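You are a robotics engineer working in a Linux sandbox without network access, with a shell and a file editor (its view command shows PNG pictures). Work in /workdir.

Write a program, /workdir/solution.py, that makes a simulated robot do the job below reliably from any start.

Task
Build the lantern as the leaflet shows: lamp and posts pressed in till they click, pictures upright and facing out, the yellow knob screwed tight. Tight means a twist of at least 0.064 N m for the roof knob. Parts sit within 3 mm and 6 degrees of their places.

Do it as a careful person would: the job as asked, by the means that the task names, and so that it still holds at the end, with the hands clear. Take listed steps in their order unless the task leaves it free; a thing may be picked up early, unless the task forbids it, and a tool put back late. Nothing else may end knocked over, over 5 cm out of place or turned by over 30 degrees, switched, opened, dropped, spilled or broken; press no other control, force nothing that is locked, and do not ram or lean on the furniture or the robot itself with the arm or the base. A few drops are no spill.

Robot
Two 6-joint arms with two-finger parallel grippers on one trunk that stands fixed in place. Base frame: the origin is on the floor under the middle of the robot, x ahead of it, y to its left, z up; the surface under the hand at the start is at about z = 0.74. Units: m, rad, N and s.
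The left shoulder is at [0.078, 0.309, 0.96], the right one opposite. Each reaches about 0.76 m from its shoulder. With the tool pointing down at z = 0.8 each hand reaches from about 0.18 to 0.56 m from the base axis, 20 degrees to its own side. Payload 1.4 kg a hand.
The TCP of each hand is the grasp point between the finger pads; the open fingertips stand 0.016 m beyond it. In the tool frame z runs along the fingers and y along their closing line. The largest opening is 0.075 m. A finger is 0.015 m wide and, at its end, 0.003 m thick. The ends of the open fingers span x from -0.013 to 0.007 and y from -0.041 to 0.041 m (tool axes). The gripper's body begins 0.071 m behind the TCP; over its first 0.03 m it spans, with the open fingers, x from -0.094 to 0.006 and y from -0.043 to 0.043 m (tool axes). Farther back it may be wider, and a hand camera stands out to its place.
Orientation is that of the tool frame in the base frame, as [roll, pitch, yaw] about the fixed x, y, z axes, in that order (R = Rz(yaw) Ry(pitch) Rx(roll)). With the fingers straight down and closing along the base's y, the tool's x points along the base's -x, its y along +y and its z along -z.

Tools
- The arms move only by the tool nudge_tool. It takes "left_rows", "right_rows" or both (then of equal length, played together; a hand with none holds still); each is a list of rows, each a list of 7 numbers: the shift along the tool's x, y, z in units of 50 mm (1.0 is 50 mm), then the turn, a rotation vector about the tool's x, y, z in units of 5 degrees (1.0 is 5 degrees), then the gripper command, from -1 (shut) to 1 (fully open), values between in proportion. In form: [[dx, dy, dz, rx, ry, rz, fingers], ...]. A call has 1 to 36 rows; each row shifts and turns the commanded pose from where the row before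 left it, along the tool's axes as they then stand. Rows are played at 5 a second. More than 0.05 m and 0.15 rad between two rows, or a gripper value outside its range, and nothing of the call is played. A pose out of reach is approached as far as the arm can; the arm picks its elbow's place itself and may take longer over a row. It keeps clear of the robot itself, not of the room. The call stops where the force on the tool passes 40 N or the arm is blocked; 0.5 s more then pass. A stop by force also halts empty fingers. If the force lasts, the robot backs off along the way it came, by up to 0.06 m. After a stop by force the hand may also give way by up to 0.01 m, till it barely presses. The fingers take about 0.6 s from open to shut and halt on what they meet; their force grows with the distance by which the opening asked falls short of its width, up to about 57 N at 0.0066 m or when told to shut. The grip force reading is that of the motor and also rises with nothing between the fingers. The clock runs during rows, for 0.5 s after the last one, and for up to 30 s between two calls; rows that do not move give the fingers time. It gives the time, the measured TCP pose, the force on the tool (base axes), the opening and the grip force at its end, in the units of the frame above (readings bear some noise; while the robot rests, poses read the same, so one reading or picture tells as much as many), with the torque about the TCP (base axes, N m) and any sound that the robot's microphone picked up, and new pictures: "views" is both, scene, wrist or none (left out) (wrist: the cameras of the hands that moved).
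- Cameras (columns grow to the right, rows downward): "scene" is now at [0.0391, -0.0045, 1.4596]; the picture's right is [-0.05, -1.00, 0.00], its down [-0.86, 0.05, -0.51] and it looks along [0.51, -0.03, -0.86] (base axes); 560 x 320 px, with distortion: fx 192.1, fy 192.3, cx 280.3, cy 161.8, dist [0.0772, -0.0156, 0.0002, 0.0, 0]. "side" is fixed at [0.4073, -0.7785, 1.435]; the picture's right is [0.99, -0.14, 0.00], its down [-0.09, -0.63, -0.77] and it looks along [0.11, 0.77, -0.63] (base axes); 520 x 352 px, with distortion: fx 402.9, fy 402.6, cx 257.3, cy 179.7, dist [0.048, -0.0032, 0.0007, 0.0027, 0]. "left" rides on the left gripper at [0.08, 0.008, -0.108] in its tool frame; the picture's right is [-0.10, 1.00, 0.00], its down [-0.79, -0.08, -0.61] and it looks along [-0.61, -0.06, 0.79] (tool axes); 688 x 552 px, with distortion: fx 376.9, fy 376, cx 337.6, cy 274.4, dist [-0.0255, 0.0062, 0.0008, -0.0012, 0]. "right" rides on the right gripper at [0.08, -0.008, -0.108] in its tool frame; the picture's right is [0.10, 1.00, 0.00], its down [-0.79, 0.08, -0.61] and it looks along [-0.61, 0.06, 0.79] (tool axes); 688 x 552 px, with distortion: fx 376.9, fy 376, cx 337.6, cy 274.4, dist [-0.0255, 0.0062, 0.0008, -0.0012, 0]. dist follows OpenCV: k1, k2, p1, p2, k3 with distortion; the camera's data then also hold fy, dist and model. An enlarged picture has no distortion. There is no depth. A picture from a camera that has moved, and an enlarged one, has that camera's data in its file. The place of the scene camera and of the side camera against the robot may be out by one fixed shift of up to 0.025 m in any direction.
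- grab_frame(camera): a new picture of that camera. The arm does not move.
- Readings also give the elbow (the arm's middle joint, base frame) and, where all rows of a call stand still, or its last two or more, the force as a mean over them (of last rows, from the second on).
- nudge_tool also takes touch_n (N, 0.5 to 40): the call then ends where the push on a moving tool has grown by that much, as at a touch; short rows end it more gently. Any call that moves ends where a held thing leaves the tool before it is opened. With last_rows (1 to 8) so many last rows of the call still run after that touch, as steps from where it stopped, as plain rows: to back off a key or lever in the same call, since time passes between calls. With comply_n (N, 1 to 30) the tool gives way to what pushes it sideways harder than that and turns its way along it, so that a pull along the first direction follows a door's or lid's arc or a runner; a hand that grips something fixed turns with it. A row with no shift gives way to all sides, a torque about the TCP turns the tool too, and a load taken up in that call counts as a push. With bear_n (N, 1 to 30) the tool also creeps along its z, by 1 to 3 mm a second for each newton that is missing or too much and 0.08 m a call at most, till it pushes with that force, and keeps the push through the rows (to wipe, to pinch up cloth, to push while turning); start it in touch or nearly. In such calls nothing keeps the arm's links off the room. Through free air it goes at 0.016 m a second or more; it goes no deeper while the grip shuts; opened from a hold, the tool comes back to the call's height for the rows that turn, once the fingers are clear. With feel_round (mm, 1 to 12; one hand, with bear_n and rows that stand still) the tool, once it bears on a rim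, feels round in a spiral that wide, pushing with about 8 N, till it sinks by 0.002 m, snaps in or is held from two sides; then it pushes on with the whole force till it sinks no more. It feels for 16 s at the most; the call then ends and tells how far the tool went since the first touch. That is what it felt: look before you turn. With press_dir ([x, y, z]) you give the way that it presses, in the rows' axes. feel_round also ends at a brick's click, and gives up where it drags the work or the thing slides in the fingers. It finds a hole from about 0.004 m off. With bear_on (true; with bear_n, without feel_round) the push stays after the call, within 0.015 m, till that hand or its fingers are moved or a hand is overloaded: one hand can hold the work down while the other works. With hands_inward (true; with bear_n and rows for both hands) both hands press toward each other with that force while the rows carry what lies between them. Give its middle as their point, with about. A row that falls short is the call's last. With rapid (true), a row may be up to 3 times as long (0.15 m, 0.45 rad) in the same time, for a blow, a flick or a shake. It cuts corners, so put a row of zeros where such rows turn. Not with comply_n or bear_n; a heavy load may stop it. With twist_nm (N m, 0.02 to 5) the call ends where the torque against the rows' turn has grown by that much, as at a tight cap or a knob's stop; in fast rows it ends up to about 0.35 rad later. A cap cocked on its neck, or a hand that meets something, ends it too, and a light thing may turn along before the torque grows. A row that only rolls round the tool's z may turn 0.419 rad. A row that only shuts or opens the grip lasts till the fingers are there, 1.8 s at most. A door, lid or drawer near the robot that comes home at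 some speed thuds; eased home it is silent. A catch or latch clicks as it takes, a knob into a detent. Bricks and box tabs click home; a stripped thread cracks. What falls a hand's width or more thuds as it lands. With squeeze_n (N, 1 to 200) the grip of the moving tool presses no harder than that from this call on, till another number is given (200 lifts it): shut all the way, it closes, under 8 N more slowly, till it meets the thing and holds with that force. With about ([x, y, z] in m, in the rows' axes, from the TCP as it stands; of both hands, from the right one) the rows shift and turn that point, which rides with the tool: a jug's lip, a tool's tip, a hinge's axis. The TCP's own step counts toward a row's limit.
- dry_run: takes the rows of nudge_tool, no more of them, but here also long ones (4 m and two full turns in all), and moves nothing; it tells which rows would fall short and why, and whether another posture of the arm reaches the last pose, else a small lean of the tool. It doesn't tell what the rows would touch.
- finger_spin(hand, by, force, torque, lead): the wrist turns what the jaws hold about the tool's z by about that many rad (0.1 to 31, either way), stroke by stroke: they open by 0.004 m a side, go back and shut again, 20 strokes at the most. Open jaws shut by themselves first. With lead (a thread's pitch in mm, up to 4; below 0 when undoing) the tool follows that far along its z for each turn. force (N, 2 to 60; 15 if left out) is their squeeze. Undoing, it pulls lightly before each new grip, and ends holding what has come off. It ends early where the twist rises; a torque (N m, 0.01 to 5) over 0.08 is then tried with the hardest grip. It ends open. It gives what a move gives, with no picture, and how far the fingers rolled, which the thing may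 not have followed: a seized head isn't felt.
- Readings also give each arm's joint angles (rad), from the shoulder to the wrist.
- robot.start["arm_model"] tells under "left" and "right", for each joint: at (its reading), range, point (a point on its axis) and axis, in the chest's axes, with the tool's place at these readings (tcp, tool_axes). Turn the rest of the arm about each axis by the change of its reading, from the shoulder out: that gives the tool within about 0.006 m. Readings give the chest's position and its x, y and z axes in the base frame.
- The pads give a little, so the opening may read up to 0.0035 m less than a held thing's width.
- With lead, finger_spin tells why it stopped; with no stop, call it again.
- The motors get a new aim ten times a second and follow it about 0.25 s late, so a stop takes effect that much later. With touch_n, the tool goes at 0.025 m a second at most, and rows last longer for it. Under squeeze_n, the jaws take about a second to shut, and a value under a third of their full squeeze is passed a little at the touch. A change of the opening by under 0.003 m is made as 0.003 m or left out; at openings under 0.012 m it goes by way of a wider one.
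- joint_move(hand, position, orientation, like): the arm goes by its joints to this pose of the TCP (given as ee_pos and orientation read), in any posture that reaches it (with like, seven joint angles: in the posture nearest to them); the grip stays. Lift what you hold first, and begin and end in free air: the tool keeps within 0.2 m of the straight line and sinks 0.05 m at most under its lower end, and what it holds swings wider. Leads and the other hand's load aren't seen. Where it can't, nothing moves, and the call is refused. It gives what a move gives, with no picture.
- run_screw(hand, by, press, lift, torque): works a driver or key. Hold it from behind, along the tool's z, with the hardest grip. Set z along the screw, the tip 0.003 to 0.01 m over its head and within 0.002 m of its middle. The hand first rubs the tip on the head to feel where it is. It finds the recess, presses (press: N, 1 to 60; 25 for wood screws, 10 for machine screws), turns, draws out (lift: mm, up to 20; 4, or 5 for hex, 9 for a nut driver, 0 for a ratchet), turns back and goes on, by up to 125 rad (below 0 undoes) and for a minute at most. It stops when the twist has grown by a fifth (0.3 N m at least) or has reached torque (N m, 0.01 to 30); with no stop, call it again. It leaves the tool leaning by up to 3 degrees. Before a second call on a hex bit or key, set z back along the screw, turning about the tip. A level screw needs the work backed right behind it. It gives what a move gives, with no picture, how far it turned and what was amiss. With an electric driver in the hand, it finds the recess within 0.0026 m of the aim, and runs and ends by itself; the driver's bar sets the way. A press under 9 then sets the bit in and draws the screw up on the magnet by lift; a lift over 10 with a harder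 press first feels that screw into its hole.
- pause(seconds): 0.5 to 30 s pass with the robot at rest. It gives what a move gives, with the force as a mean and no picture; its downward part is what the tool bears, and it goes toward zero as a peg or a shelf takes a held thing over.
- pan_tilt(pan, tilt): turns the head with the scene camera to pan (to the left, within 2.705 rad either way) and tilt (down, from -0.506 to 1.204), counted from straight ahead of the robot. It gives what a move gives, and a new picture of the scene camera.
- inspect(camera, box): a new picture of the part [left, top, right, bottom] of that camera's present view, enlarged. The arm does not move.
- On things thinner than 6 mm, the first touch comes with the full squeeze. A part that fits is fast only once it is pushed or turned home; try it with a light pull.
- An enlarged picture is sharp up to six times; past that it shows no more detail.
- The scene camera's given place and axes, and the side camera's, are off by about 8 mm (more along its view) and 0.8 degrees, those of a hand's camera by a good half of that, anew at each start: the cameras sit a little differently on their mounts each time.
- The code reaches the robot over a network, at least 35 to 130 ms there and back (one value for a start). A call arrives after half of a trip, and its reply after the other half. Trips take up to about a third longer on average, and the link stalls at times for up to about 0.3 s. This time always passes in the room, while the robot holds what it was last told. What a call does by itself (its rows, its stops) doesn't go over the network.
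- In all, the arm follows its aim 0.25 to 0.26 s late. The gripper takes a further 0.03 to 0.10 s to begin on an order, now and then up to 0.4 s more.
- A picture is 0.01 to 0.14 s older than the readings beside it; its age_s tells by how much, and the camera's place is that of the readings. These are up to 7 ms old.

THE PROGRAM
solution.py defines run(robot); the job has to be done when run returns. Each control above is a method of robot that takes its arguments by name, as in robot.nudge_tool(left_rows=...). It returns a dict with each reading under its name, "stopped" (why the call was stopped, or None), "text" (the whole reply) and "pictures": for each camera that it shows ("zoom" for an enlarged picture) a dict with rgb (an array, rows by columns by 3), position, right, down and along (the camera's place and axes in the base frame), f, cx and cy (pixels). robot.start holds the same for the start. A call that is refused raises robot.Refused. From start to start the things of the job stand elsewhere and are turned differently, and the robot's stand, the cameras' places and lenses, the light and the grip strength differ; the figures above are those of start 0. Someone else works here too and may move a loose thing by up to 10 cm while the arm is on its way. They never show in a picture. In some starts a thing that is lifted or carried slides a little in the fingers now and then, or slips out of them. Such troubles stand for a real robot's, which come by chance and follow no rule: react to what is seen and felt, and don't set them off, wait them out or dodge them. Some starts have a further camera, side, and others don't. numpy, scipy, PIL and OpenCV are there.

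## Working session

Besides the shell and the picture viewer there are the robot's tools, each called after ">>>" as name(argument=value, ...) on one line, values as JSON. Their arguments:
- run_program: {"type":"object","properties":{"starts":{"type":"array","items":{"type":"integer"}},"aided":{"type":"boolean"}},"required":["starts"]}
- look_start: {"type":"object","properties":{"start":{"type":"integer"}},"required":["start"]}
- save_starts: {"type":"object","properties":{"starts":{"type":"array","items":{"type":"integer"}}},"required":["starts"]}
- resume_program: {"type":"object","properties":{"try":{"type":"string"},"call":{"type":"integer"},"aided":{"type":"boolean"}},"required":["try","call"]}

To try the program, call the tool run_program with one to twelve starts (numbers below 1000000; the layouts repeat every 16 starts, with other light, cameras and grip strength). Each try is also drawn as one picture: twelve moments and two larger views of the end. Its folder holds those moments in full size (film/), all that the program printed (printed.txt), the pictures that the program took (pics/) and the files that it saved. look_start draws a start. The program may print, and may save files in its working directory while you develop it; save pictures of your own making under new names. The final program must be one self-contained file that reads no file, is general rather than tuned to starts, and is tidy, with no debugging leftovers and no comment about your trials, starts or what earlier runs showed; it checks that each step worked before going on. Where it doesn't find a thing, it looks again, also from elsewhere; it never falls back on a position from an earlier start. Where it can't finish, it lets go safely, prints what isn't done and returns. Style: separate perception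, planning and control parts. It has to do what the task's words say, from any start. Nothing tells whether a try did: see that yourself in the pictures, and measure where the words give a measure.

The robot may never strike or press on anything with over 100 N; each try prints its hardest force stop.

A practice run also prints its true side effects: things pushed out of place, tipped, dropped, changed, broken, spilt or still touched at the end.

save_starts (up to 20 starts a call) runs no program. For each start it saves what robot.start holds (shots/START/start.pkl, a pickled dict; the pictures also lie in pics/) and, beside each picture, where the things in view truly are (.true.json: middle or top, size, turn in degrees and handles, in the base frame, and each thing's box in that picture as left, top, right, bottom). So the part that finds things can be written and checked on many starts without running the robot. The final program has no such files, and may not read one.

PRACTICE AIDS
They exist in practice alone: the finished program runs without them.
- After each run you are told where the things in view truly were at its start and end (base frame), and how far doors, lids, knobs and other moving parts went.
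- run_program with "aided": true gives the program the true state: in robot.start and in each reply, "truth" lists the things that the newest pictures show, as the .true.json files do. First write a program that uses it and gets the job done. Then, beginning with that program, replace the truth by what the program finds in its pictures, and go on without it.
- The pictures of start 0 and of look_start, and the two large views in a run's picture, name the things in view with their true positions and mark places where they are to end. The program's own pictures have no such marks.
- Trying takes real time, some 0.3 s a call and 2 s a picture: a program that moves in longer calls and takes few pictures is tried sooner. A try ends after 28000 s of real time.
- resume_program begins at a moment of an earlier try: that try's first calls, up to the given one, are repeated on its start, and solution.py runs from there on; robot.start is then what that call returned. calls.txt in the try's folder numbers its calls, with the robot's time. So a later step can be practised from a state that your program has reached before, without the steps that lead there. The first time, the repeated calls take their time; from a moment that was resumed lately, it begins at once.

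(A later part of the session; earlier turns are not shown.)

View /workdir/pics/m.png

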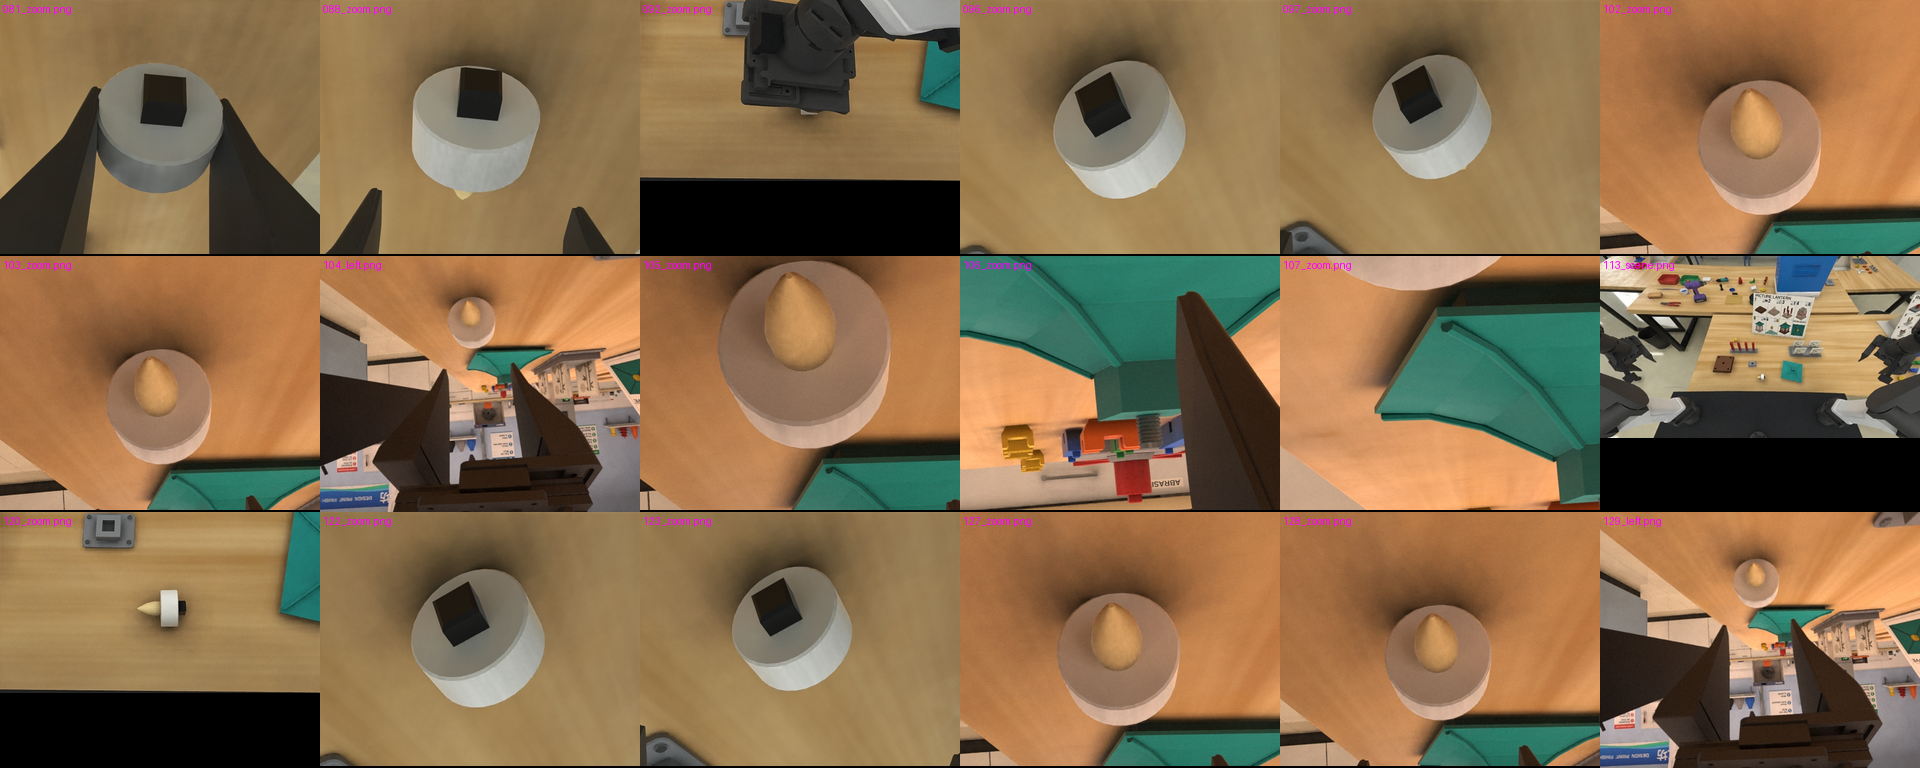

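```bash
cd /workdir && cat src/f_eyes.py
```

```text
# ---------------------------------------------------------------- perception: finding and measuring things

class Sighting:
    """A fit as a measurement of a thing's frame in a camera, for the Kalman filter."""

    def __init__(self, fit, shape):
        self.fit = fit
        middle = apply(fit.pose, shape.middle)
        ray = pose(middle, rot(unit(cross(EZ, middle)) * np.arccos(unit(middle)[2])))
        far = norm(middle) / MM
        floor = adjoint(inv(fit.pose) @ ray) * spread(0.05 + np.array([3e-4, 3e-4, 1.2e-3]) * far, 0.12)
        # A post is too slender for a picture to show just how it is turned about its length.
        floor = np.c_[floor, spread(0, (0, 0, 10 * (shape is POST.shape)))]
        values, vectors = np.linalg.eigh(fit.information)
        firm = values > 1e-9 * values.max()
        self.rows = (vectors * np.sqrt(abs(values))).T[firm]
        self.rest = -(vectors.T @ fit.slope)[firm] / np.sqrt(values[firm])
        self.noise = np.eye(firm.sum()) + self.rows @ floor @ floor.T @ self.rows.T

    def terms(self, frame):
        return self.rows @ frame.J, self.rest - self.rows @ twist(inv(self.fit.pose) @ frame.T), self.noise


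class Eyes:
    """Takes pictures and brings what they show into the world's belief."""

    def __init__(self, robot, world):
        self.robot, self.world, self.belief = robot, world, world.belief
        self.lenses = {}
        self.table = None

    def picture(self, camera):
        self.lenses[camera] = View(camera, self.robot.grab_frame(camera=camera)['pictures'][camera])
        return self.lenses[camera]

    def close_up(self, camera, points, margin):
        """An enlarged picture of these points, or None if they are out of sight."""
        lens = self.lenses[camera]
        local = apply(inv(self.world.cameras[camera].T), points)
        local = np.vstack([local - (margin, margin, 0), local + (margin, margin, 0)])
        pixels = lens.project(local)
        if local[:, 2].min() < 0.01 or not lens.holds(pixels).any():
            return None
        low, high = np.clip(pixels.min(0), 0, lens.size), np.clip(pixels.max(0), 0, lens.size)
        finest = max(1 / 6, lens.f / local[:, 2].mean() / 7000)
        size = lens.size * np.clip(((high - low) / lens.size).max(), finest, 1)
        corner = np.clip((low + high - size) / 2, 0, lens.size - size)
        if size[0] > 0.85 * lens.size[0]:
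            return self.picture(camera)
        box = np.r_[corner, corner + size].astype(int).tolist()
        return View(camera, self.robot.inspect(camera=camera, box=box)['pictures']['zoom'])

    def look(self, camera, things, margin=8 * MM):
        """Measures these things in one enlarged picture; tells for each whether it was seen."""
        corners = np.vstack([apply(thing.T, thing.kind.bulk.corners) for thing in things])
        view = self.close_up(camera, corners, margin)
        return [view and self.measure(view, thing) for thing in things]

    def covers(self, view, thing):
        """What may hide a thing: shapes, their poses in the camera and a margin."""
        back = inv(self.world.cameras[view.camera].T)
        covers = [(other.kind.shape, back @ other.T, 0.5 * MM) for other in self.world.known() if other is not thing]
        for side, hand in self.world.hands.items():
            own = side == view.camera
            covers += [(shape, back @ T, (1.2 if own else 4) * MM)
                       for shape, T in hand.pieces(hand.q)[:2 if own else None]]
        return covers

    def fit(self, view, shape, guess, covariance, covers):
        """The best fit near a guess, searching as far as its covariance allows."""
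        middle = apply(guess, shape.middle)
        scale = view.f / max(middle[2], 0.05)
        lever = adjoint(pose(-middle) @ guess)[:2]
        doubt = 3 * np.sqrt(np.linalg.eigvalsh(lever @ covariance @ lever.T).max())
        swing = 2 * shape.radius * np.sqrt(min(covariance[3, 3], covariance[4, 4]) + 1e-4)
        loose = covariance + np.diag(spread(1, 1) ** 2)
        covers = [cover for cover in covers if in_line(shape, guess, *cover[:2], doubt + swing)]
        starts = [guess]
        if doubt > 3 * MM:
            starts.insert(0, slide(view, shape, [guess], min(doubt * scale, 220), covers)[1])
        reach = np.clip((min(doubt, 3 * MM) + min(swing, 3 * MM)) * scale, 4, 28)
        refine = partial(Fit, view, shape, guess, loose, covers=covers)
        fits = [refine(reach, start=start) for start in starts]
        fits += [refine(min(reach, 9), start=fit.pose) for fit in fits if fit.share < 0.9]
        if max(fit.share for fit in fits) < 0.75:
            scatter = np.random.default_rng(0).multivariate_normal(np.zeros(6), covariance, 16)
            fits += [refine(5, start=guess @ untwist(step * k / 10)) for k, step in enumerate(scatter)]
        best = max(fits, key=lambda fit: fit.score)
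        starts = [pose(unit(best.pose[:3, 3]) * step * MM) @ best.pose for step in (-2.5, 2.5)]
        if covariance[5, 5] > (20 * DEG) ** 2:
            starts += [best.pose @ turn(EZ * roll * DEG) for roll in range(-45, 45, 9)]
        fits = [refine(4.5, start=start) for start in starts]
        return max(fits + [best], key=lambda fit: fit.score + 3 * (fit is best))

    def take(self, sighting, frame, gate=45):
        """Puts a sighting of frame() into the belief unless it contradicts it."""
        H, residual, noise = sighting.terms(frame())
        if self.belief.surprise(H, residual, noise) > gate:
            return False
        for blur in (400, 20):
            if residual @ np.linalg.solve(noise, residual) > 10 * blur:
                self.belief.update(H, residual, noise * blur)
                H, residual, noise = sighting.terms(frame())
        self.belief.update(H, residual, noise)
        return True

    def measure(self, view, thing, share=0.55):
        """Refines a thing's place from a picture; False if it is not there, None if that can't be told."""
        camera, shape = self.world.cameras[view.camera], thing.kind.shape
        seen = thing.frame(camera)
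        corners = apply(seen.T, shape.corners)
        if corners[:, 2].min() < 0.01 or view.holds(view.project(corners)).mean() < 0.3:
            return None
        covers, held = self.covers(view, thing), isinstance(thing.parent, Hand)
        fit = self.fit(view, shape, seen.T, self.belief.covariance(seen), covers)
        if held and camera.parent and fit.share < 0.9:
            lower = self.fit_lower(view, thing, seen, covers)
            fit = lower if lower.score > 1.15 * fit.score + 3 else fit
        if fit.share < share or fit.count < 25:
            return None if fit.match.outline.sum() < 0.5 * shape.visible_edges(seen.T)[1].sum() else False
        sighting = Sighting(fit, shape)
        if held and self.has_slid(sighting, thing, seen):
            thing.loosen(spread((0, 0, 5), 0), pose(thing.middle))
        if self.take(sighting, lambda: thing.frame(camera)):
            return True
        if fit.share < 0.8:
            return False
        thing.loosen(spread(2, 2), pose(thing.middle))
        return self.take(sighting, lambda: thing.frame(camera))

    def fit_lower(self, view, part, seen, covers):
        """The best fit of a held part, supposing that it has slid a good way down in the fingers."""
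        shape, loose = part.kind.shape, self.belief.covariance(seen) + np.diag(spread(1, 1) ** 2)
        reach = np.clip(1.5 * MM * view.f / apply(seen.T, shape.middle)[2], 4, 12)
        covers = [cover for cover in covers if in_line(shape, seen.T, *cover[:2], 20 * MM)]
        return max((Fit(view, shape, seen.T @ pose(-part.T[2, :3] * drop * MM), loose, reach, covers)
                    for drop in range(3, 22, 3)), key=lambda fit: fit.score)

    def has_slid(self, sighting, part, seen):
        """Whether a held part's sliding down in the fingers explains a sighting far better."""
        H, residual, noise = sighting.terms(seen)
        effect = sighting.rows[:, :3] @ part.T[2, :3] * 5 * MM
        still, slid = (self.belief.surprise(H, residual, noise + k * np.outer(effect, effect)) for k in (0, 1))
        return still - slid > 13

    def mount_head(self):
        """Turns the head to the table and finds the table's outline; returns the picture."""
        view = self.lenses['scene'] = View('scene', self.robot.pan_tilt(pan=0.0, tilt=1.0)['pictures']['scene'])
        if 'scene' not in self.world.cameras:
            self.world.cameras['scene'] = Body(self.belief, view.pose, spread(16, 0.8))
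        wood = cv2.morphologyEx(self.wooden(view).astype(np.uint8), cv2.MORPH_OPEN, np.ones((5, 5)))
        self.table = ConvexHull(SPOTS[wood > 0][:, :2]).equations
        return view

    def inset(self, spots):
        """How far within the table's edge these spots are."""
        return -(spots[..., :2] @ self.table[:, :2].T + self.table[:, 2]).max(-1)

    def wooden(self, view):
        """Which of the spots show bare wood to the head camera."""
        pixels = view.project(apply(inv(self.world.cameras['scene'].T), SPOTS))
        return view.holds(pixels) & (likeness(view.colours(pixels), 'wood') > 0.4)

    def mount_wrist(self, side):
        """Finds how a camera sits on its hand from the outline of the open fingers."""
        hand, view = self.world.hands[side], self.picture(side)
        if side not in self.world.cameras:
            self.world.cameras[side] = Body(self.belief, inv(hand.chain.forward(hand.q)) @ view.pose,
                                            spread(4.5, 0.4), hand)
        camera, shape = self.world.cameras[side], fingers(round(hand.width / MM))
        seen = camera.frame(hand).inverse()
        fit = self.fit(view, shape, seen.T, self.belief.covariance(seen), [(PALM, seen.T, 6 * MM)])
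        return fit.share > 0.7 and self.take(Sighting(fit, shape), lambda: camera.frame(hand).inverse())

    def patches(self, view, kind, covers):
        """Spots on the table that show a kind's paint and belong to nothing else."""
        cell = 3 * MM
        x, y = np.mgrid[0.15:0.85:cell, -0.66:0.66:cell]
        spots = np.dstack([x, y, np.full(x.shape, TABLE + apply(kind.rests[0], kind.shape.middle)[2])])
        local = apply(inv(self.world.cameras[view.camera].T), spots)
        pixels = view.project(local)
        paint = np.max([likeness(view.colours(pixels), paint) for paint in kind.paints], axis=0) * view.holds(pixels)
        painted = paint > 0.3
        for shape, T, grow in covers:
            painted[painted] = ~shape.hides(T, 1.5 * local[painted], grow + 2 * MM)
        narrow, wide = (cv2.GaussianBlur((paint * painted).astype(np.float32), (0, 0), size * kind.shape.radius / cell)
                        for size in (0.35, 0.9))
        score = (narrow - wide) * (self.inset(spots) > 0.015)
        found = []
        while len(found) < 6 and score.max() > 0.03:
            peak = np.unravel_index(score.argmax(), score.shape)
            found.append(spots[peak])
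            score[np.hypot(x - x[peak], y - y[peak]) < 1.2 * kind.shape.radius] = 0
        return found

    def guesses(self, view, kind, way, spot, step):
        """Poses in the camera, at all turns, of a thing that rests in some way with its middle in line with a spot."""
        eye = self.world.cameras[view.camera].T
        ray = spot - eye[:3, 3]
        middle = spot + ray * (TABLE + apply(way, kind.shape.middle)[2] - spot[2]) / ray[2]
        return [inv(eye) @ pose([*middle[:2], TABLE]) @ turn(EZ * yaw * DEG) @ way
                for yaw in np.arange(0, 360 / (1 if tilt_of(way) > 0.2 else kind.sides), step)
                if kind is not LEAFLET or np.cos(yaw * DEG) > 0.5]

    def candidates(self, view, kind, covers):
        """Rough poses in the camera at which a kind's outline shows, the likeliest first."""
        rough, step = [], 10 if kind.shape.radius > 0.05 else 30
        for spot in self.patches(view, kind, covers):
            guesses = [guess for way in kind.rests for guess in self.guesses(view, kind, way, spot, step)]
            reach = (0.8 * kind.shape.radius + 3 * MM) * view.f / guesses[0][2, 3]
            rough.append(slide(view, kind.shape, guesses, reach, covers))
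        return [T for _, T in sorted(rough, key=lambda item: -item[0])]

    def find(self, view, thing):
        """Searches a picture for a thing that rests anywhere on the table."""
        riders = [(other.kind, inv(thing.T) @ other.T) for other in self.world.things
                  if other.known and other.rides_on(thing)]
        kind, thing.known = laden(thing.kind, riders, yaw_of(thing.T)) if riders else thing.kind, False
        camera, shape = self.world.cameras[view.camera], kind.shape
        covers = self.covers(view, thing)
        fits = []
        for T in self.candidates(view, kind, covers)[:3]:
            spot = apply(camera.T @ T, shape.middle)
            close = self.close_up(view.camera, apply(camera.T @ T, shape.corners), 15 * MM + 0.15 * shape.radius)
            if close is not None:
                fits.append(self.best_rest(close, kind, spot, covers))
                if fits[-1].merit > 0.7:
                    break
        fit = max(fits, key=lambda fit: fit.merit, default=None)
        if fit is None or fit.merit < 0.58:
            return False
        before = thing.T
        thing.put(camera.frame() @ fit.pose)
        thing.loosen(spread(30, 15), pose(thing.middle))
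        self.take(Sighting(fit, shape), lambda: thing.frame(camera))
        thing.rest()
        if tilt_of(thing.T) < 0.2:
            turned = yaw_of(thing.T) - yaw_of(before)
            thing.put(thing.frame() @ turn(EZ * (wrap(turned, 2 * np.pi / kind.sides) - turned)))
        elif kind is LAMP:
            self.reverse_lamp(view.camera, thing)
        thing.known = True
        return True

    def best_rest(self, view, kind, spot, covers):
        """The best fit among the ways a thing can rest at a spot; in doubt, the first of them is the likeliest."""
        fits = [self.best_turn(view, kind, way, spot, covers) for way in kind.rests]
        return max(fits, key=lambda fit: fit.merit + 0.05 * (fit is fits[0]))

    def best_turn(self, view, kind, way, spot, covers):
        camera, shape = self.world.cameras[view.camera], kind.shape
        guesses = self.guesses(view, kind, way, spot, 6 if shape.radius > 0.05 else 15)
        scale = view.f / guesses[0][2, 3]
        covers = [cover for cover in covers if in_line(shape, guesses[0], *cover[:2], 0.03)]
        for reach in (10 * MM + (0.45 if kind.rests[1:] else 0.15) * shape.radius, 4 * MM):
            scores, guesses = zip(*[slide(view, shape, [guess], reach * scale, covers) for guess in guesses])
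        fits = []
        for T in np.array(guesses)[np.argsort(scores)[-4:]]:
            seen = camera.frame().inverse() @ (camera.T @ T)
            level = adjoint(inv(camera.T @ T) @ pose(spot)) * spread((4, 4, 2), (2, 2, 8))
            covariance = self.belief.covariance(seen) + level @ level.T + np.diag(spread(0, (0, 0, 10)) ** 2)
            fit = Fit(view, shape, T, covariance, np.clip(0.12 * shape.radius * scale, 5, 14), covers)
            fits.append(Fit(view, shape, T, covariance, 5, covers, fit.pose))
        return max(fits, key=lambda fit: fit.merit)

    def find_pictures(self, panels):
        """Turns each panel's frame so that its y points out of the face that bears the picture."""
        view = self.close_up('scene', [panel.middle for panel in panels], 70 * MM)
        face = np.array([(x, 0, z) for x in range(-26, 27, 2) for z in range(24, 80, 2)]) * MM
        for panel in panels:
            seen = panel.frame(self.world.cameras['scene']).T
            colours = view.colours(view.project(apply(seen, face)))
            printed = np.mean(abs(colours / np.median(colours + 1, axis=0) - 1).max(1) > 0.2) > 0.1
            if printed != (inv(seen)[1, 3] > 0):
                panel.put(panel.frame(panel.parent) @ QUARTERS[2], panel.parent)

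    def reverse_lamp(self, camera, lamp):
        """Turns a lying lamp's frame end for end if the black peg shows at its other end; tells whether it did."""
        view = abs(lamp.T[2, 2]) < 0.2 and self.close_up(camera, [lamp.middle], 45 * MM)
        if not view:
            return False
        body, peg = LAMP.shape.solids[:2]
        flip = pose(2 * body.middle) @ turn(EY * np.pi)
        seen, blackness = lamp.frame(self.world.cameras[camera]).T, []
        for T in (seen, seen @ flip):
            points = apply(T, 0.8 * Shape([peg]).skin(2 * MM) + 0.2 * peg.middle)
            for shape, place, grow in self.covers(view, lamp) + [(Shape([body]), T, 0.5 * MM)]:
                points = points[~shape.hides(place, points, grow) & view.holds(view.project(points))]
            blackness.append(len(points) and np.sum(likeness(view.colours(view.project(points)), 'black') - 0.6))
        if blackness[1] > blackness[0]:
            lamp.put(lamp.frame() @ flip)
        return blackness[1] > blackness[0]

    def in_sight(self, camera, T, points, margin):
        """Which points a camera at T has in its picture, and which of them no thing hides."""
        local, lens = apply(inv(T), points), self.lenses[camera]
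        inside = lens.holds(lens.project(local), 10)
        if camera != 'scene':
            inside &= local[:, 1] < -0.15 * local[:, 2]
        clear = inside.copy()
        for thing in self.world.known():
            clear[clear] = ~thing.kind.bulk.hides(inv(T) @ thing.T, local[clear], margin)
        return inside, clear

    def map_table(self, view):
        """Notes for each spot how far it is from the table's edge and from anything foreign."""
        inside, clear = self.in_sight('scene', self.world.cameras['scene'].T, SPOTS.reshape(-1, 3), 12 * MM)
        table = (inside & (self.wooden(view).ravel() | ~clear)).reshape(SPOTS.shape[:2]).astype(np.uint8)
        self.world.elbow_room = cv2.distanceTransform(cv2.medianBlur(table, 3), cv2.DIST_L2, 5) * 0.01
```

```bash
cd /workdir && cat src/d_vision.py
```

```text
# ---------------------------------------------------------------- perception: pictures

def ramp(v, zero, one):
    return np.clip((v - zero) / (one - zero), 0, 1)


def likeness(rgb, paint):
    """How much each colour looks like the paint, from 0 to 1."""
    r, g, b = (rgb[..., k] + 1.5 for k in range(3))
    if paint == 'red':
        plain = ramp(g / r - 0.6 * np.clip((b - g) / r + 0.1, 0, 0.4), 0.48, 0.36)
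        shiny = ramp(g / r, 0.78, 0.68) * ramp((g - b) / np.maximum(r - b, 1), 0.28, 0.15)
        return np.maximum(plain, 0.3 * shiny) * ramp(r, 10, 22) * ramp(b / r, 1.1, 0.9)
    if paint in ('brown', 'hole'):
        plain = ramp(g / r, 0.74, 0.66) * ramp(b / g, 0.35, 0.5)
        shiny = ramp(g / r, 0.94, 0.88) * ramp(b / g, 0.62, 0.7) * ramp(r, 205, 175)
        return np.maximum(plain, 0.3 * shiny) * ramp(g / r, 0.38, 0.48) * ramp(b / g, 1.05, 0.92)
    if paint == 'yellow':
        return ramp(b / g, 0.52, 0.38) * ramp(g / r, 0.55, 0.66) * ramp(g / r, 1.1, 0.98)
    if paint == 'teal':
        return ramp(r / g, 0.8, 0.55) * ramp(b / g, 0.55, 0.7) * ramp(b / g, 1.3, 1.15)
    if paint == 'wood':
        return ramp(b / r, 0.68, 0.62) * ramp(b / r, 0.3, 0.38) * ramp(g / r, 0.6, 0.68) * ramp(r, 60, 90)
    if paint == 'pale':
        return ramp(b / r, 0.64, 0.76) * ramp(r, 70, 100)
    if paint == 'grey':
        return ramp(b / r, 0.72, 0.88) * ramp(b / r, 1.45, 1.3) * ramp(r, 30, 50)
    if paint == 'dark':
        return ramp(r, 115, 85) * ramp(b / r, 0.48, 0.6) * ramp(g / r, 0.66, 0.74) * ramp(g / r, 1.7, 1.4)
    return ramp(np.maximum(r, g), 150, 50)


class View:
    """A picture without distortion, and its camera's pose as read."""

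    def __init__(self, camera, picture):
        self.camera = camera
        rgb = np.asarray(picture['rgb'], np.uint8)
        self.f, self.centre = picture['f'], np.array([picture['cx'], picture['cy']]) - 0.5
        self.size = np.array(rgb.shape[1::-1])
        if 'dist' in picture:
            lens, ideal = ([[self.f, 0, self.centre[0]], [0, fy, self.centre[1]], [0, 0, 1]]
                           for fy in (picture['fy'], self.f))
            maps = cv2.initUndistortRectifyMap(np.array(lens), np.array(picture['dist'], float), None,
                                               np.array(ideal), rgb.shape[1::-1], cv2.CV_32FC1)
            rgb = cv2.remap(rgb, *maps, cv2.INTER_CUBIC, borderMode=cv2.BORDER_REPLICATE)
        self.rgb = rgb
        axes = np.array([picture['right'], picture['down'], picture['along']]).T
        self.pose = pose(picture['position'], Rotation.from_matrix(axes).as_matrix())
        self.blurs = {}

    def blurred(self, sigma):
        key = round(np.log2(sigma) * 2) / 2
        if key not in self.blurs:
            self.blurs[key] = cv2.GaussianBlur(self.rgb.astype(np.float32), (0, 0), 2 ** key)
        return self.blurs[key]

    def project(self, points):
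        points = np.asarray(points)
        return self.f * points[..., :2] / np.maximum(points[..., 2:], 1e-3) + self.centre

    def rays(self, pixels):
        flat = (np.asarray(pixels, float) - self.centre) / self.f
        return np.concatenate([flat, np.ones_like(flat[..., :1])], -1)

    def holds(self, pixels, margin=3):
        return ((pixels > margin) & (pixels < self.size - 1 - margin)).all(-1)

    def colours(self, pixels, sigma=0.7):
        at = np.asarray(pixels, np.float32).reshape(len(pixels), -1, 2)
        values = cv2.remap(self.blurred(sigma), at[..., 0], at[..., 1], cv2.INTER_LINEAR,
                           borderMode=cv2.BORDER_REPLICATE)
        return values.reshape(np.shape(pixels)[:-1] + (3,))


# ---------------------------------------------------------------- perception: fitting shapes to edges

class EdgeMatch:
    """A shape's visible edge samples, each paired with an edge in the picture."""

    def __init__(self, view, shape, T, reach, covers=(), fine=False):
        index, outline = shape.visible_edges(T)
        points = apply(T, shape.points[index])
        keep = view.holds(view.project(points)) & (points[:, 2] > 0.02) & (outline | fine)
        for other, place, grow in covers:
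            keep[keep] = ~other.hides(place, points[keep], grow)
        index, outline, points = index[keep], outline[keep], points[keep]
        self.view, self.local, self.outline = view, shape.points[index], outline
        self.paints = shape.paints[index]
        self.weight = np.zeros(len(index))
        self.normal = self.found = np.zeros((len(index), 2))
        if len(index):
            pixels = view.project(points)
            along = unit(view.project(points + 1e-4 * shape.tangents[index] @ T[:3, :3].T) - pixels)
            outward = (shape.first + shape.second)[index]
            outward = np.where((self.paints == 'hole')[:, None], shape.second[index], outward)
            outward = view.project(points + 1e-4 * outward @ T[:3, :3].T) - pixels
            normal = along[:, ::-1] * (1, -1)
            self.normal = normal * np.where((normal * outward).sum(1) < 0, -1, 1)[:, None]
            self.found = pixels + self.normal * (self.search(pixels, along, reach, fine)[:, None] if reach else 0)

    def search(self, pixels, along, reach, fine):
        """Offset of the likeliest colour step along each normal; sets the weights."""
        step = max(1.0, reach / 12)
        half = int(np.ceil(reach / step)) + 3
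        offsets = np.arange(-half, half + 1) * step
        line = pixels[:, None] + offsets[None, :, None] * self.normal[:, None]
        colour = sum(self.view.colours(line + s * step * along[:, None], 0.7 * step) for s in (-1.5, 0, 1.5)) / 3
        slope = np.linalg.norm(colour[:, 2:] - colour[:, :-2], axis=2)
        before, here, after = slope[:, 1:-3], slope[:, 2:-2], slope[:, 3:-1]
        inner, outer = colour[:, 1:-5], colour[:, 5:-1]
        score = np.zeros_like(here)
        for paint in set(self.paints):
            rows = self.paints == paint
            a, b = likeness(inner[rows], paint), likeness(outer[rows], paint)
            if paint == 'hole':
                score[rows] = (0.3 + 0.7 * a) * ramp(outer[rows][..., 0] / (inner[rows][..., 0] + 1), 0.85, 0.6)
            elif paint == 'black':
                darker = ramp(inner[rows][..., 0] / (outer[rows][..., 0] + 1), 0.92, 0.75)
                score[rows] = ramp(a, 0, 0.3) * darker * self.outline[rows, None]
            else:
                alike = 0.3 if fine or paint == 'pale' else 0.0
                score[rows] = np.where(self.outline[rows, None], a * (1 - (1 - alike) * b), 0.6 * np.sqrt(a * b))
        score *= ramp(here, 2.5, 12) * here / (here + 8) * ((here >= before) & (here > after))
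        best = (score * np.exp(-0.7 * (offsets[3:-3] / reach) ** 2)).argmax(1)
        pick = np.arange(len(best)), best
        self.weight = np.where(score[pick] > 0.06, score[pick], 0) * np.where(self.paints == 'hole', 3, 1)
        bend = np.minimum(before[pick] - 2 * here[pick] + after[pick], -1e-6)
        return offsets[3:-3][best] + step * np.clip(0.5 * (before[pick] - after[pick]) / bend, -0.5, 0.5)

    def errors(self, T):
        """Distances in pixels from the found edges, and their slopes for a twist of the shape."""
        points = apply(T, self.local)
        error = ((self.view.project(points) - self.found) * self.normal).sum(1)
        depth = points[:, 2:]
        g = np.c_[self.normal, -(self.normal * points[:, :2] / depth).sum(1)] * self.view.f / depth @ T[:3, :3]
        return error, np.c_[g, np.cross(self.local, g)]


class Fit:
    """Pose of a shape in a camera's frame, refined from a guess with the given covariance."""

    def __init__(self, view, shape, guess, covariance, reach, covers=(), start=None):
        prior = np.linalg.inv(covariance)
        T = guess if start is None else start
        grain = max(1.0, shape.roughness * view.f / apply(T, shape.middle)[2])
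        reaches = [max(reach / grain, 3.0)]
        while reaches[-1] > 3.0:
            reaches.append(max(3.0, reaches[-1] * 0.6))
        for radius in np.array(reaches + [2.0]) * grain:
            match = EdgeMatch(view, shape, T, radius, covers, fine=radius < 5 * grain)
            for scale in np.array([1.0, 0.7, 0.45, 0.3]) * radius:
                error, J = match.errors(T)
                weight = match.weight / (1 + (error / scale) ** 2) ** 2 / max(grain, radius / 3) ** 2
                pull = J.T @ (weight * error) + prior @ twist(inv(guess) @ T)
                T = T @ untwist(-np.linalg.solve((J.T * weight) @ J + prior, pull))
        error, J = match.errors(T)
        # Blur and rounded edges shift a whole outline in or out, so that much is left open.
        swell = weight * match.outline
        slack = 1 / (swell.sum() + 1 / (0.3 + 0.06 * MM * view.f / T[2, 3]) ** 2)
        self.information = (J.T * weight) @ J - np.outer(J.T @ swell, J.T @ swell) * slack
        self.slope = J.T @ (weight * error) - J.T @ swell * (swell @ error) * slack
        self.pose, self.match = T, match
        self.agree = (match.weight > 0) & (abs(error) < 1.2 * grain)
        self.count = int(self.agree.sum())
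        self.score = self.count - 0.3 * np.sum(match.outline & ~self.agree)
        rim = match.outline & ~shape.hides(T, 2 * apply(T, match.local), -0.1 * MM)
        self.share = self.agree[rim].sum() / max(1, rim.sum())
        self.merit = self.share * (match.outline.sum() / max(1, shape.visible_edges(T)[1].sum())) ** 0.4


def in_line(shape, T, other, place, slack):
    """Whether two shapes can overlap as the camera sees them."""
    a, b = apply(T, shape.middle), apply(place, other.middle)
    if norm(b) < 1.2 * other.radius:
        return True
    return norm(unit(a) - unit(b)) < 1.2 * ((shape.radius + slack) / norm(a) + other.radius / norm(b))


def slide(view, shape, guesses, reach, covers=()):
    """The best of the guesses after sliding each across the picture by up to reach pixels."""
    size = shape.radius / guesses[0][2, 3] * view.f
    step = float(np.clip(min(reach / 14, size / 12), 1, 8))
    colour = cv2.resize(view.rgb.astype(np.float32), None, fx=1 / step, fy=1 / step, interpolation=cv2.INTER_AREA)
    n = int(np.ceil(reach / step))
    maps = {}
    for paint in set(shape.paints):
        value = likeness(colour, paint)
        if paint == 'hole':
            value = 2.5 * np.clip(colour[..., 0], 20, 70) / 50
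        maps[paint] = np.pad(cv2.GaussianBlur(value.astype(np.float32), (0, 0), 0.8), n + 3, 'edge')
    dy, dx = np.mgrid[-n:n + 1, -n:n + 1]
    best = (-1.0, guesses[0])
    whole = shape.visible_edges(guesses[0])[1].sum()
    for T in guesses:
        match = EdgeMatch(view, shape, T, 0, covers)
        pixels = (match.found + 0.5) / step - 0.5
        score = np.zeros(dx.shape, np.float32)
        for sign in (1, -1):
            for (x, y), paint in zip((pixels - sign * 1.5 * match.normal + 3).round().astype(int), match.paints):
                score += sign * maps[paint][y:y + 2 * n + 1, x:x + 2 * n + 1]
        score *= np.exp(-0.25 * (dx * dx + dy * dy) / n ** 2) / (len(pixels) + 0.5 * whole)
        k = np.unravel_index(score.argmax(), score.shape)
        if score[k] > best[0]:
            depth = apply(T, shape.middle)[2]
            best = (float(score[k]), pose(np.array([dx[k], dy[k], 0]) * step * depth / view.f) @ T)
    return best
```

```bash
cd /workdir && cat > exp/cast.py <<'E'
import glob,re,os,cv2,numpy as np,json
def load(f): return cv2.imread(f)[...,::-1].astype(float)
im=load('runs/054_start195/pics/102_zoom.png'); print(im.shape)
for name,(x,y) in dict(face=(400,330),face2=(260,330),side=(340,420),table=(100,200),shadow=(340,140)).items():
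    c=im[y-4:y+4,x-4:x+4].mean((0,1)); print(name,c.round(),(c[1]/c[0]).round(2),(c[2]/c[0]).round(2))
seen={}
for d in sorted(glob.glob('runs/*_start*')):
    s=int(d.split('start')[1])
    if os.path.exists(d+'/pics/000_left.png'): seen[s]=d
rows=[]
for s,d in seen.items():
    for cam in ('left','right','scene'):
        fs=sorted(glob.glob(d+'/pics/*_%s.png'%cam),key=lambda f:int(os.path.basename(f).split('_')[0]))[:6]
        v=[]
        for f in fs:
            im=load(f)[::4,::4].reshape(-1,3)+1
            r,g,b=im.T
            m=(b/r<0.72)&(b/r>0.25)&(g/r>0.52)&(g/r<1.05)&(r>70)&(r<250)&(b/g<0.8)
            if m.mean()>0.1: v.append(np.r_[np.median(g[m]/r[m]),np.median(b[m]/r[m]),np.median(r[m]),m.mean()])
        if len(v)>1:
            v=np.array(v); rows.append((s,cam,np.median(v,0),v.std(0)))
for cam in ('left','right','scene'):
    a=np.array([r[2] for r in rows if r[1]==cam]); sd=np.array([r[3] for r in rows if r[1]==cam])
    print(cam,len(a)); print(np.percentile(a,[0,2,10,50,90,98,100],axis=0).round(3).T); print('within',np.median(sd,0).round(3))
for k in (0,1):
    o=sorted(rows,key=lambda r:r[2][k])
    print([(r[0],r[1],r[2][:2].round(2).tolist()) for r in o[:8]]); print([(r[0],r[1],r[2][:2].round(2).tolist()) for r in o[-8:]])
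E
python exp/cast.py; du -sh runs; df -h /workdir | tail -1
```

```text
(548, 688, 3)
face [172. 131. 102.] 0.76 0.59
face2 [161. 123.  97.] 0.76 0.6
side [159. 125. 102.] 0.78 0.64
table [165. 109.  66.] 0.66 0.4
shadow [109.  72.  43.] 0.66 0.39
left 47
[[  0.676   0.768   0.789   0.808   0.844   0.852   0.857]
 [  0.404   0.5     0.513   0.542   0.584   0.594   0.618]
 [156.    161.98  165.6   183.    196.9   216.72  225.   ]
 [  0.328   0.332   0.34    0.39    0.445   0.484   0.487]]
within [4.0000e-03 8.0000e-03 1.1943e+01 1.1200e-01]
right 48
[[  0.759   0.765   0.783   0.812   0.832   0.853   0.878]
 [  0.491   0.497   0.512   0.544   0.568   0.582   0.627]
 [158.    160.82  171.1   185.    196.6   211.42  218.   ]
 [  0.321   0.349   0.361   0.413   0.479   0.489   0.496]]
within [5.0000e-03 1.0000e-02 1.1592e+01 1.1100e-01]
scene 48
[[  0.773   0.782   0.799   0.819   0.841   0.86    0.893]
 [  0.509   0.519   0.537   0.56    0.599   0.622   0.63 ]
 [164.    171.52  175.    190.75  208.3   218.45  225.5  ]
 [  0.274   0.285   0.314   0.363   0.469   0.526   0.552]]
within [0.000e+00 1.000e-03 1.276e+00 4.700e-02]
[(195, 'left', [0.68, 0.4]), (178, 'right', [0.76, 0.5]), (188, 'right', [0.77, 0.5]), (184, 'right', [0.77, 0.49]), (160, 'scene', [0.77, 0.51]), (222, 'left', [0.78, 0.51]), (149, 'left', [0.78, 0.51]), (156, 'right', [0.78, 0.51])]
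[(187, 'scene', [0.85, 0.62]), (126, 'left', [0.85, 0.58]), (161, 'right', [0.85, 0.58]), (178, 'left', [0.85, 0.62]), (174, 'left', [0.86, 0.59]), (163, 'scene', [0.86, 0.6]), (186, 'right', [0.88, 0.63]), (159, 'scene', [0.89, 0.63])]
[(195, 'left', [0.68, 0.4]), (184, 'right', [0.77, 0.49]), (188, 'right', [0.77, 0.5]), (178, 'right', [0.76, 0.5]), (180, 'right', [0.78, 0.5]), (149, 'left', [0.78, 0.51]), (197, 'left', [0.79, 0.51]), (160, 'scene', [0.77, 0.51])]
[(213, 'scene', [0.84, 0.6]), (155, 'scene', [0.85, 0.6]), (163, 'scene', [0.86, 0.6]), (187, 'scene', [0.85, 0.62]), (178, 'left', [0.85, 0.62]), (201, 'scene', [0.84, 0.62]), (186, 'right', [0.88, 0.63]), (159, 'scene', [0.89, 0.63])]
9.1G	runs
/dev/vda        252G   11G   71G  14% /
```

>>> save_starts(starts=[1000,1001,1002,1003,1004,1005,1006,1007,1008,1009,1010,1011,1012,1013,1014,1015,1016,1017,1018,1019])

```text
shots/1000: start.pkl, pics/000_scene.true.json, pics/000_right.true.json, pics/000_left.true.json, pics/000_side.true.json
shots/1001: start.pkl, pics/000_scene.true.json, pics/000_right.true.json, pics/000_left.true.json, pics/000_side.true.json
shots/1002: start.pkl, pics/000_scene.true.json, pics/000_right.true.json, pics/000_left.true.json, pics/000_side.true.json
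shots/1003: start.pkl, pics/000_scene.true.json, pics/000_right.true.json, pics/000_left.true.json, pics/000_side.true.json
shots/1004: start.pkl, pics/000_scene.true.json, pics/000_right.true.json, pics/000_left.true.json, pics/000_side.true.json
shots/1005: start.pkl, pics/000_scene.true.json, pics/000_right.true.json, pics/000_left.true.json, pics/000_side.true.json
shots/1006: start.pkl, pics/000_scene.true.json, pics/000_right.true.json, pics/000_left.true.json, pics/000_side.true.json
shots/1007: start.pkl, pics/000_scene.true.json, pics/000_right.true.json, pics/000_left.true.json, pics/000_side.true.json
shots/1008: start.pkl, pics/000_scene.true.json, pics/000_right.true.json, pics/000_left.true.json, pics/000_side.true.json
shots/1009: start.pkl, pics/000_scene.true.json, pics/000_right.true.json, pics/000_left.true.json, pics/000_side.true.json
shots/1010: start.pkl, pics/000_scene.true.json, pics/000_right.true.json, pics/000_left.true.json, pics/000_side.true.json
shots/1011: start.pkl, pics/000_scene.true.json, pics/000_right.true.json, pics/000_left.true.json, pics/000_side.true.json
shots/1012: start.pkl, pics/000_scene.true.json, pics/000_right.true.json, pics/000_left.true.json, pics/000_side.true.json
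shots/1013: start.pkl, pics/000_scene.true.json, pics/000_right.true.json, pics/000_left.true.json, pics/000_side.true.json
shots/1014: start.pkl, pics/000_scene.true.json, pics/000_right.true.json, pics/000_left.true.json, pics/000_side.true.json
shots/1015: start.pkl, pics/000_scene.true.json, pics/000_right.true.json, pics/000_left.true.json, pics/000_side.true.json
shots/1016: start.pkl, pics/000_scene.true.json, pics/000_right.true.json, pics/000_left.true.json, pics/000_side.true.json
shots/1017: start.pkl, pics/000_scene.true.json, pics/000_right.true.json, pics/000_left.true.json, pics/000_side.true.json
shots/1018: start.pkl, pics/000_scene.true.json, pics/000_right.true.json, pics/000_left.true.json, pics/000_side.true.json
shots/1019: start.pkl, pics/000_scene.true.json, pics/000_right.true.json, pics/000_left.true.json, pics/000_side.true.json
```

```bash
cd /workdir; ls shots | wc -l; ls shots | sort -n | tr '\n' ' '; ls shots/1000 shots/1000/pics
```

```text
36
0 1 2 3 4 5 6 7 8 9 10 11 12 13 14 15 1000 1001 1002 1003 1004 1005 1006 1007 1008 1009 1010 1011 1012 1013 1014 1015 1016 1017 1018 1019 shots/1000:
pics
start.pkl

shots/1000/pics:
000_left.json
000_left.png
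000_left.true.json
000_right.json
000_right.png
000_right.true.json
000_scene.json
000_scene.png
000_scene.true.json
000_side.json
000_side.png
000_side.true.json
```

>>> save_starts(starts=[1020,1021,1022,1023,1024,1025,1026,1027,1028,1029,1030,1031,1032,1033,1034,1035,1036,1037,1038,1039])

```text
shots/1020: start.pkl, pics/000_scene.true.json, pics/000_right.true.json, pics/000_left.true.json, pics/000_side.true.json
shots/1021: start.pkl, pics/000_scene.true.json, pics/000_right.true.json, pics/000_left.true.json, pics/000_side.true.json
shots/1022: start.pkl, pics/000_scene.true.json, pics/000_right.true.json, pics/000_left.true.json, pics/000_side.true.json
shots/1023: start.pkl, pics/000_scene.true.json, pics/000_right.true.json, pics/000_left.true.json, pics/000_side.true.json
shots/1024: start.pkl, pics/000_scene.true.json, pics/000_right.true.json, pics/000_left.true.json, pics/000_side.true.json
shots/1025: start.pkl, pics/000_scene.true.json, pics/000_right.true.json, pics/000_left.true.json, pics/000_side.true.json
shots/1026: start.pkl, pics/000_scene.true.json, pics/000_right.true.json, pics/000_left.true.json, pics/000_side.true.json
shots/1027: start.pkl, pics/000_scene.true.json, pics/000_right.true.json, pics/000_left.true.json, pics/000_side.true.json
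shots/1028: start.pkl, pics/000_scene.true.json, pics/000_right.true.json, pics/000_left.true.json, pics/000_side.true.json
shots/1029: start.pkl, pics/000_scene.true.json, pics/000_right.true.json, pics/000_left.true.json, pics/000_side.true.json
shots/1030: start.pkl, pics/000_scene.true.json, pics/000_right.true.json, pics/000_left.true.json, pics/000_side.true.json
shots/1031: start.pkl, pics/000_scene.true.json, pics/000_right.true.json, pics/000_left.true.json, pics/000_side.true.json
shots/1032: start.pkl, pics/000_scene.true.json, pics/000_right.true.json, pics/000_left.true.json, pics/000_side.true.json
shots/1033: start.pkl, pics/000_scene.true.json, pics/000_right.true.json, pics/000_left.true.json, pics/000_side.true.json
shots/1034: start.pkl, pics/000_scene.true.json, pics/000_right.true.json, pics/000_left.true.json, pics/000_side.true.json
shots/1035: start.pkl, pics/000_scene.true.json, pics/000_right.true.json, pics/000_left.true.json, pics/000_side.true.json
shots/1036: start.pkl, pics/000_scene.true.json, pics/000_right.true.json, pics/000_left.true.json, pics/000_side.true.json
shots/1037: start.pkl, pics/000_scene.true.json, pics/000_right.true.json, pics/000_left.true.json, pics/000_side.true.json
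shots/1038: start.pkl, pics/000_scene.true.json, pics/000_right.true.json, pics/000_left.true.json, pics/000_side.true.json
shots/1039: start.pkl, pics/000_scene.true.json, pics/000_right.true.json, pics/000_left.true.json, pics/000_side.true.json
```

>>> save_starts(starts=[1040,1041,1042,1043,1044,1045,1046,1047,1048,1049,1050,1051,1052,1053,1054,1055,1056,1057,1058,1059])

```text
shots/1040: start.pkl, pics/000_scene.true.json, pics/000_right.true.json, pics/000_left.true.json, pics/000_side.true.json
shots/1041: start.pkl, pics/000_scene.true.json, pics/000_right.true.json, pics/000_left.true.json, pics/000_side.true.json
shots/1042: start.pkl, pics/000_scene.true.json, pics/000_right.true.json, pics/000_left.true.json, pics/000_side.true.json
shots/1043: start.pkl, pics/000_scene.true.json, pics/000_right.true.json, pics/000_left.true.json, pics/000_side.true.json
shots/1044: start.pkl, pics/000_scene.true.json, pics/000_right.true.json, pics/000_left.true.json, pics/000_side.true.json
shots/1045: start.pkl, pics/000_scene.true.json, pics/000_right.true.json, pics/000_left.true.json, pics/000_side.true.json
shots/1046: start.pkl, pics/000_scene.true.json, pics/000_right.true.json, pics/000_left.true.json, pics/000_side.true.json
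shots/1047: start.pkl, pics/000_scene.true.json, pics/000_right.true.json, pics/000_left.true.json, pics/000_side.true.json
shots/1048: start.pkl, pics/000_scene.true.json, pics/000_right.true.json, pics/000_left.true.json, pics/000_side.true.json
shots/1049: start.pkl, pics/000_scene.true.json, pics/000_right.true.json, pics/000_left.true.json, pics/000_side.true.json
shots/1050: start.pkl, pics/000_scene.true.json, pics/000_right.true.json, pics/000_left.true.json, pics/000_side.true.json
shots/1051: start.pkl, pics/000_scene.true.json, pics/000_right.true.json, pics/000_left.true.json, pics/000_side.true.json
shots/1052: start.pkl, pics/000_scene.true.json, pics/000_right.true.json, pics/000_left.true.json, pics/000_side.true.json
shots/1053: start.pkl, pics/000_scene.true.json, pics/000_right.true.json, pics/000_left.true.json, pics/000_side.true.json
shots/1054: start.pkl, pics/000_scene.true.json, pics/000_right.true.json, pics/000_left.true.json, pics/000_side.true.json
shots/1055: start.pkl, pics/000_scene.true.json, pics/000_right.true.json, pics/000_left.true.json, pics/000_side.true.json
shots/1056: start.pkl, pics/000_scene.true.json, pics/000_right.true.json, pics/000_left.true.json, pics/000_side.true.json
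shots/1057: start.pkl, pics/000_scene.true.json, pics/000_right.true.json, pics/000_left.true.json, pics/000_side.true.json
shots/1058: start.pkl, pics/000_scene.true.json, pics/000_right.true.json, pics/000_left.true.json, pics/000_side.true.json
shots/1059: start.pkl, pics/000_scene.true.json, pics/000_right.true.json, pics/000_left.true.json, pics/000_side.true.json
```

>>> save_starts(starts=[1060,1061,1062,1063,1064,1065,1066,1067,1068,1069,1070,1071,1072,1073,1074,1075,1076,1077,1078,1079])

```text
shots/1060: start.pkl, pics/000_scene.true.json, pics/000_right.true.json, pics/000_left.true.json, pics/000_side.true.json
shots/1061: start.pkl, pics/000_scene.true.json, pics/000_right.true.json, pics/000_left.true.json, pics/000_side.true.json
shots/1062: start.pkl, pics/000_scene.true.json, pics/000_right.true.json, pics/000_left.true.json, pics/000_side.true.json
shots/1063: start.pkl, pics/000_scene.true.json, pics/000_right.true.json, pics/000_left.true.json, pics/000_side.true.json
shots/1064: start.pkl, pics/000_scene.true.json, pics/000_right.true.json, pics/000_left.true.json, pics/000_side.true.json
shots/1065: start.pkl, pics/000_scene.true.json, pics/000_right.true.json, pics/000_left.true.json, pics/000_side.true.json
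shots/1066: start.pkl, pics/000_scene.true.json, pics/000_right.true.json, pics/000_left.true.json, pics/000_side.true.json
shots/1067: start.pkl, pics/000_scene.true.json, pics/000_right.true.json, pics/000_left.true.json, pics/000_side.true.json
shots/1068: start.pkl, pics/000_scene.true.json, pics/000_right.true.json, pics/000_left.true.json, pics/000_side.true.json
shots/1069: start.pkl, pics/000_scene.true.json, pics/000_right.true.json, pics/000_left.true.json, pics/000_side.true.json
shots/1070: start.pkl, pics/000_scene.true.json, pics/000_right.true.json, pics/000_left.true.json, pics/000_side.true.json
shots/1071: start.pkl, pics/000_scene.true.json, pics/000_right.true.json, pics/000_left.true.json, pics/000_side.true.json
shots/1072: start.pkl, pics/000_scene.true.json, pics/000_right.true.json, pics/000_left.true.json, pics/000_side.true.json
shots/1073: start.pkl, pics/000_scene.true.json, pics/000_right.true.json, pics/000_left.true.json, pics/000_side.true.json
shots/1074: start.pkl, pics/000_scene.true.json, pics/000_right.true.json, pics/000_left.true.json, pics/000_side.true.json
shots/1075: start.pkl, pics/000_scene.true.json, pics/000_right.true.json, pics/000_left.true.json, pics/000_side.true.json
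shots/1076: start.pkl, pics/000_scene.true.json, pics/000_right.true.json, pics/000_left.true.json, pics/000_side.true.json
shots/1077: start.pkl, pics/000_scene.true.json, pics/000_right.true.json, pics/000_left.true.json, pics/000_side.true.json
shots/1078: start.pkl, pics/000_scene.true.json, pics/000_right.true.json, pics/000_left.true.json, pics/000_side.true.json
shots/1079: start.pkl, pics/000_scene.true.json, pics/000_right.true.json, pics/000_left.true.json, pics/000_side.true.json
```

>>> save_starts(starts=[1080,1081,1082,1083,1084,1085,1086,1087,1088,1089,1090,1091,1092,1093,1094,1095,1096,1097,1098,1099])

```text
shots/1080: start.pkl, pics/000_scene.true.json, pics/000_right.true.json, pics/000_left.true.json, pics/000_side.true.json
shots/1081: start.pkl, pics/000_scene.true.json, pics/000_right.true.json, pics/000_left.true.json, pics/000_side.true.json
shots/1082: start.pkl, pics/000_scene.true.json, pics/000_right.true.json, pics/000_left.true.json, pics/000_side.true.json
shots/1083: start.pkl, pics/000_scene.true.json, pics/000_right.true.json, pics/000_left.true.json, pics/000_side.true.json
shots/1084: start.pkl, pics/000_scene.true.json, pics/000_right.true.json, pics/000_left.true.json, pics/000_side.true.json
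shots/1085: start.pkl, pics/000_scene.true.json, pics/000_right.true.json, pics/000_left.true.json, pics/000_side.true.json
shots/1086: start.pkl, pics/000_scene.true.json, pics/000_right.true.json, pics/000_left.true.json, pics/000_side.true.json
shots/1087: start.pkl, pics/000_scene.true.json, pics/000_right.true.json, pics/000_left.true.json, pics/000_side.true.json
shots/1088: start.pkl, pics/000_scene.true.json, pics/000_right.true.json, pics/000_left.true.json, pics/000_side.true.json
shots/1089: start.pkl, pics/000_scene.true.json, pics/000_right.true.json, pics/000_left.true.json, pics/000_side.true.json
shots/1090: start.pkl, pics/000_scene.true.json, pics/000_right.true.json, pics/000_left.true.json, pics/000_side.true.json
shots/1091: start.pkl, pics/000_scene.true.json, pics/000_right.true.json, pics/000_left.true.json, pics/000_side.true.json
shots/1092: start.pkl, pics/000_scene.true.json, pics/000_right.true.json, pics/000_left.true.json, pics/000_side.true.json
shots/1093: start.pkl, pics/000_scene.true.json, pics/000_right.true.json, pics/000_left.true.json, pics/000_side.true.json
shots/1094: start.pkl, pics/000_scene.true.json, pics/000_right.true.json, pics/000_left.true.json, pics/000_side.true.json
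shots/1095: start.pkl, pics/000_scene.true.json, pics/000_right.true.json, pics/000_left.true.json, pics/000_side.true.json
shots/1096: start.pkl, pics/000_scene.true.json, pics/000_right.true.json, pics/000_left.true.json, pics/000_side.true.json
shots/1097: start.pkl, pics/000_scene.true.json, pics/000_right.true.json, pics/000_left.true.json, pics/000_side.true.json
shots/1098: start.pkl, pics/000_scene.true.json, pics/000_right.true.json, pics/000_left.true.json, pics/000_side.true.json
shots/1099: start.pkl, pics/000_scene.true.json, pics/000_right.true.json, pics/000_left.true.json, pics/000_side.true.json
```

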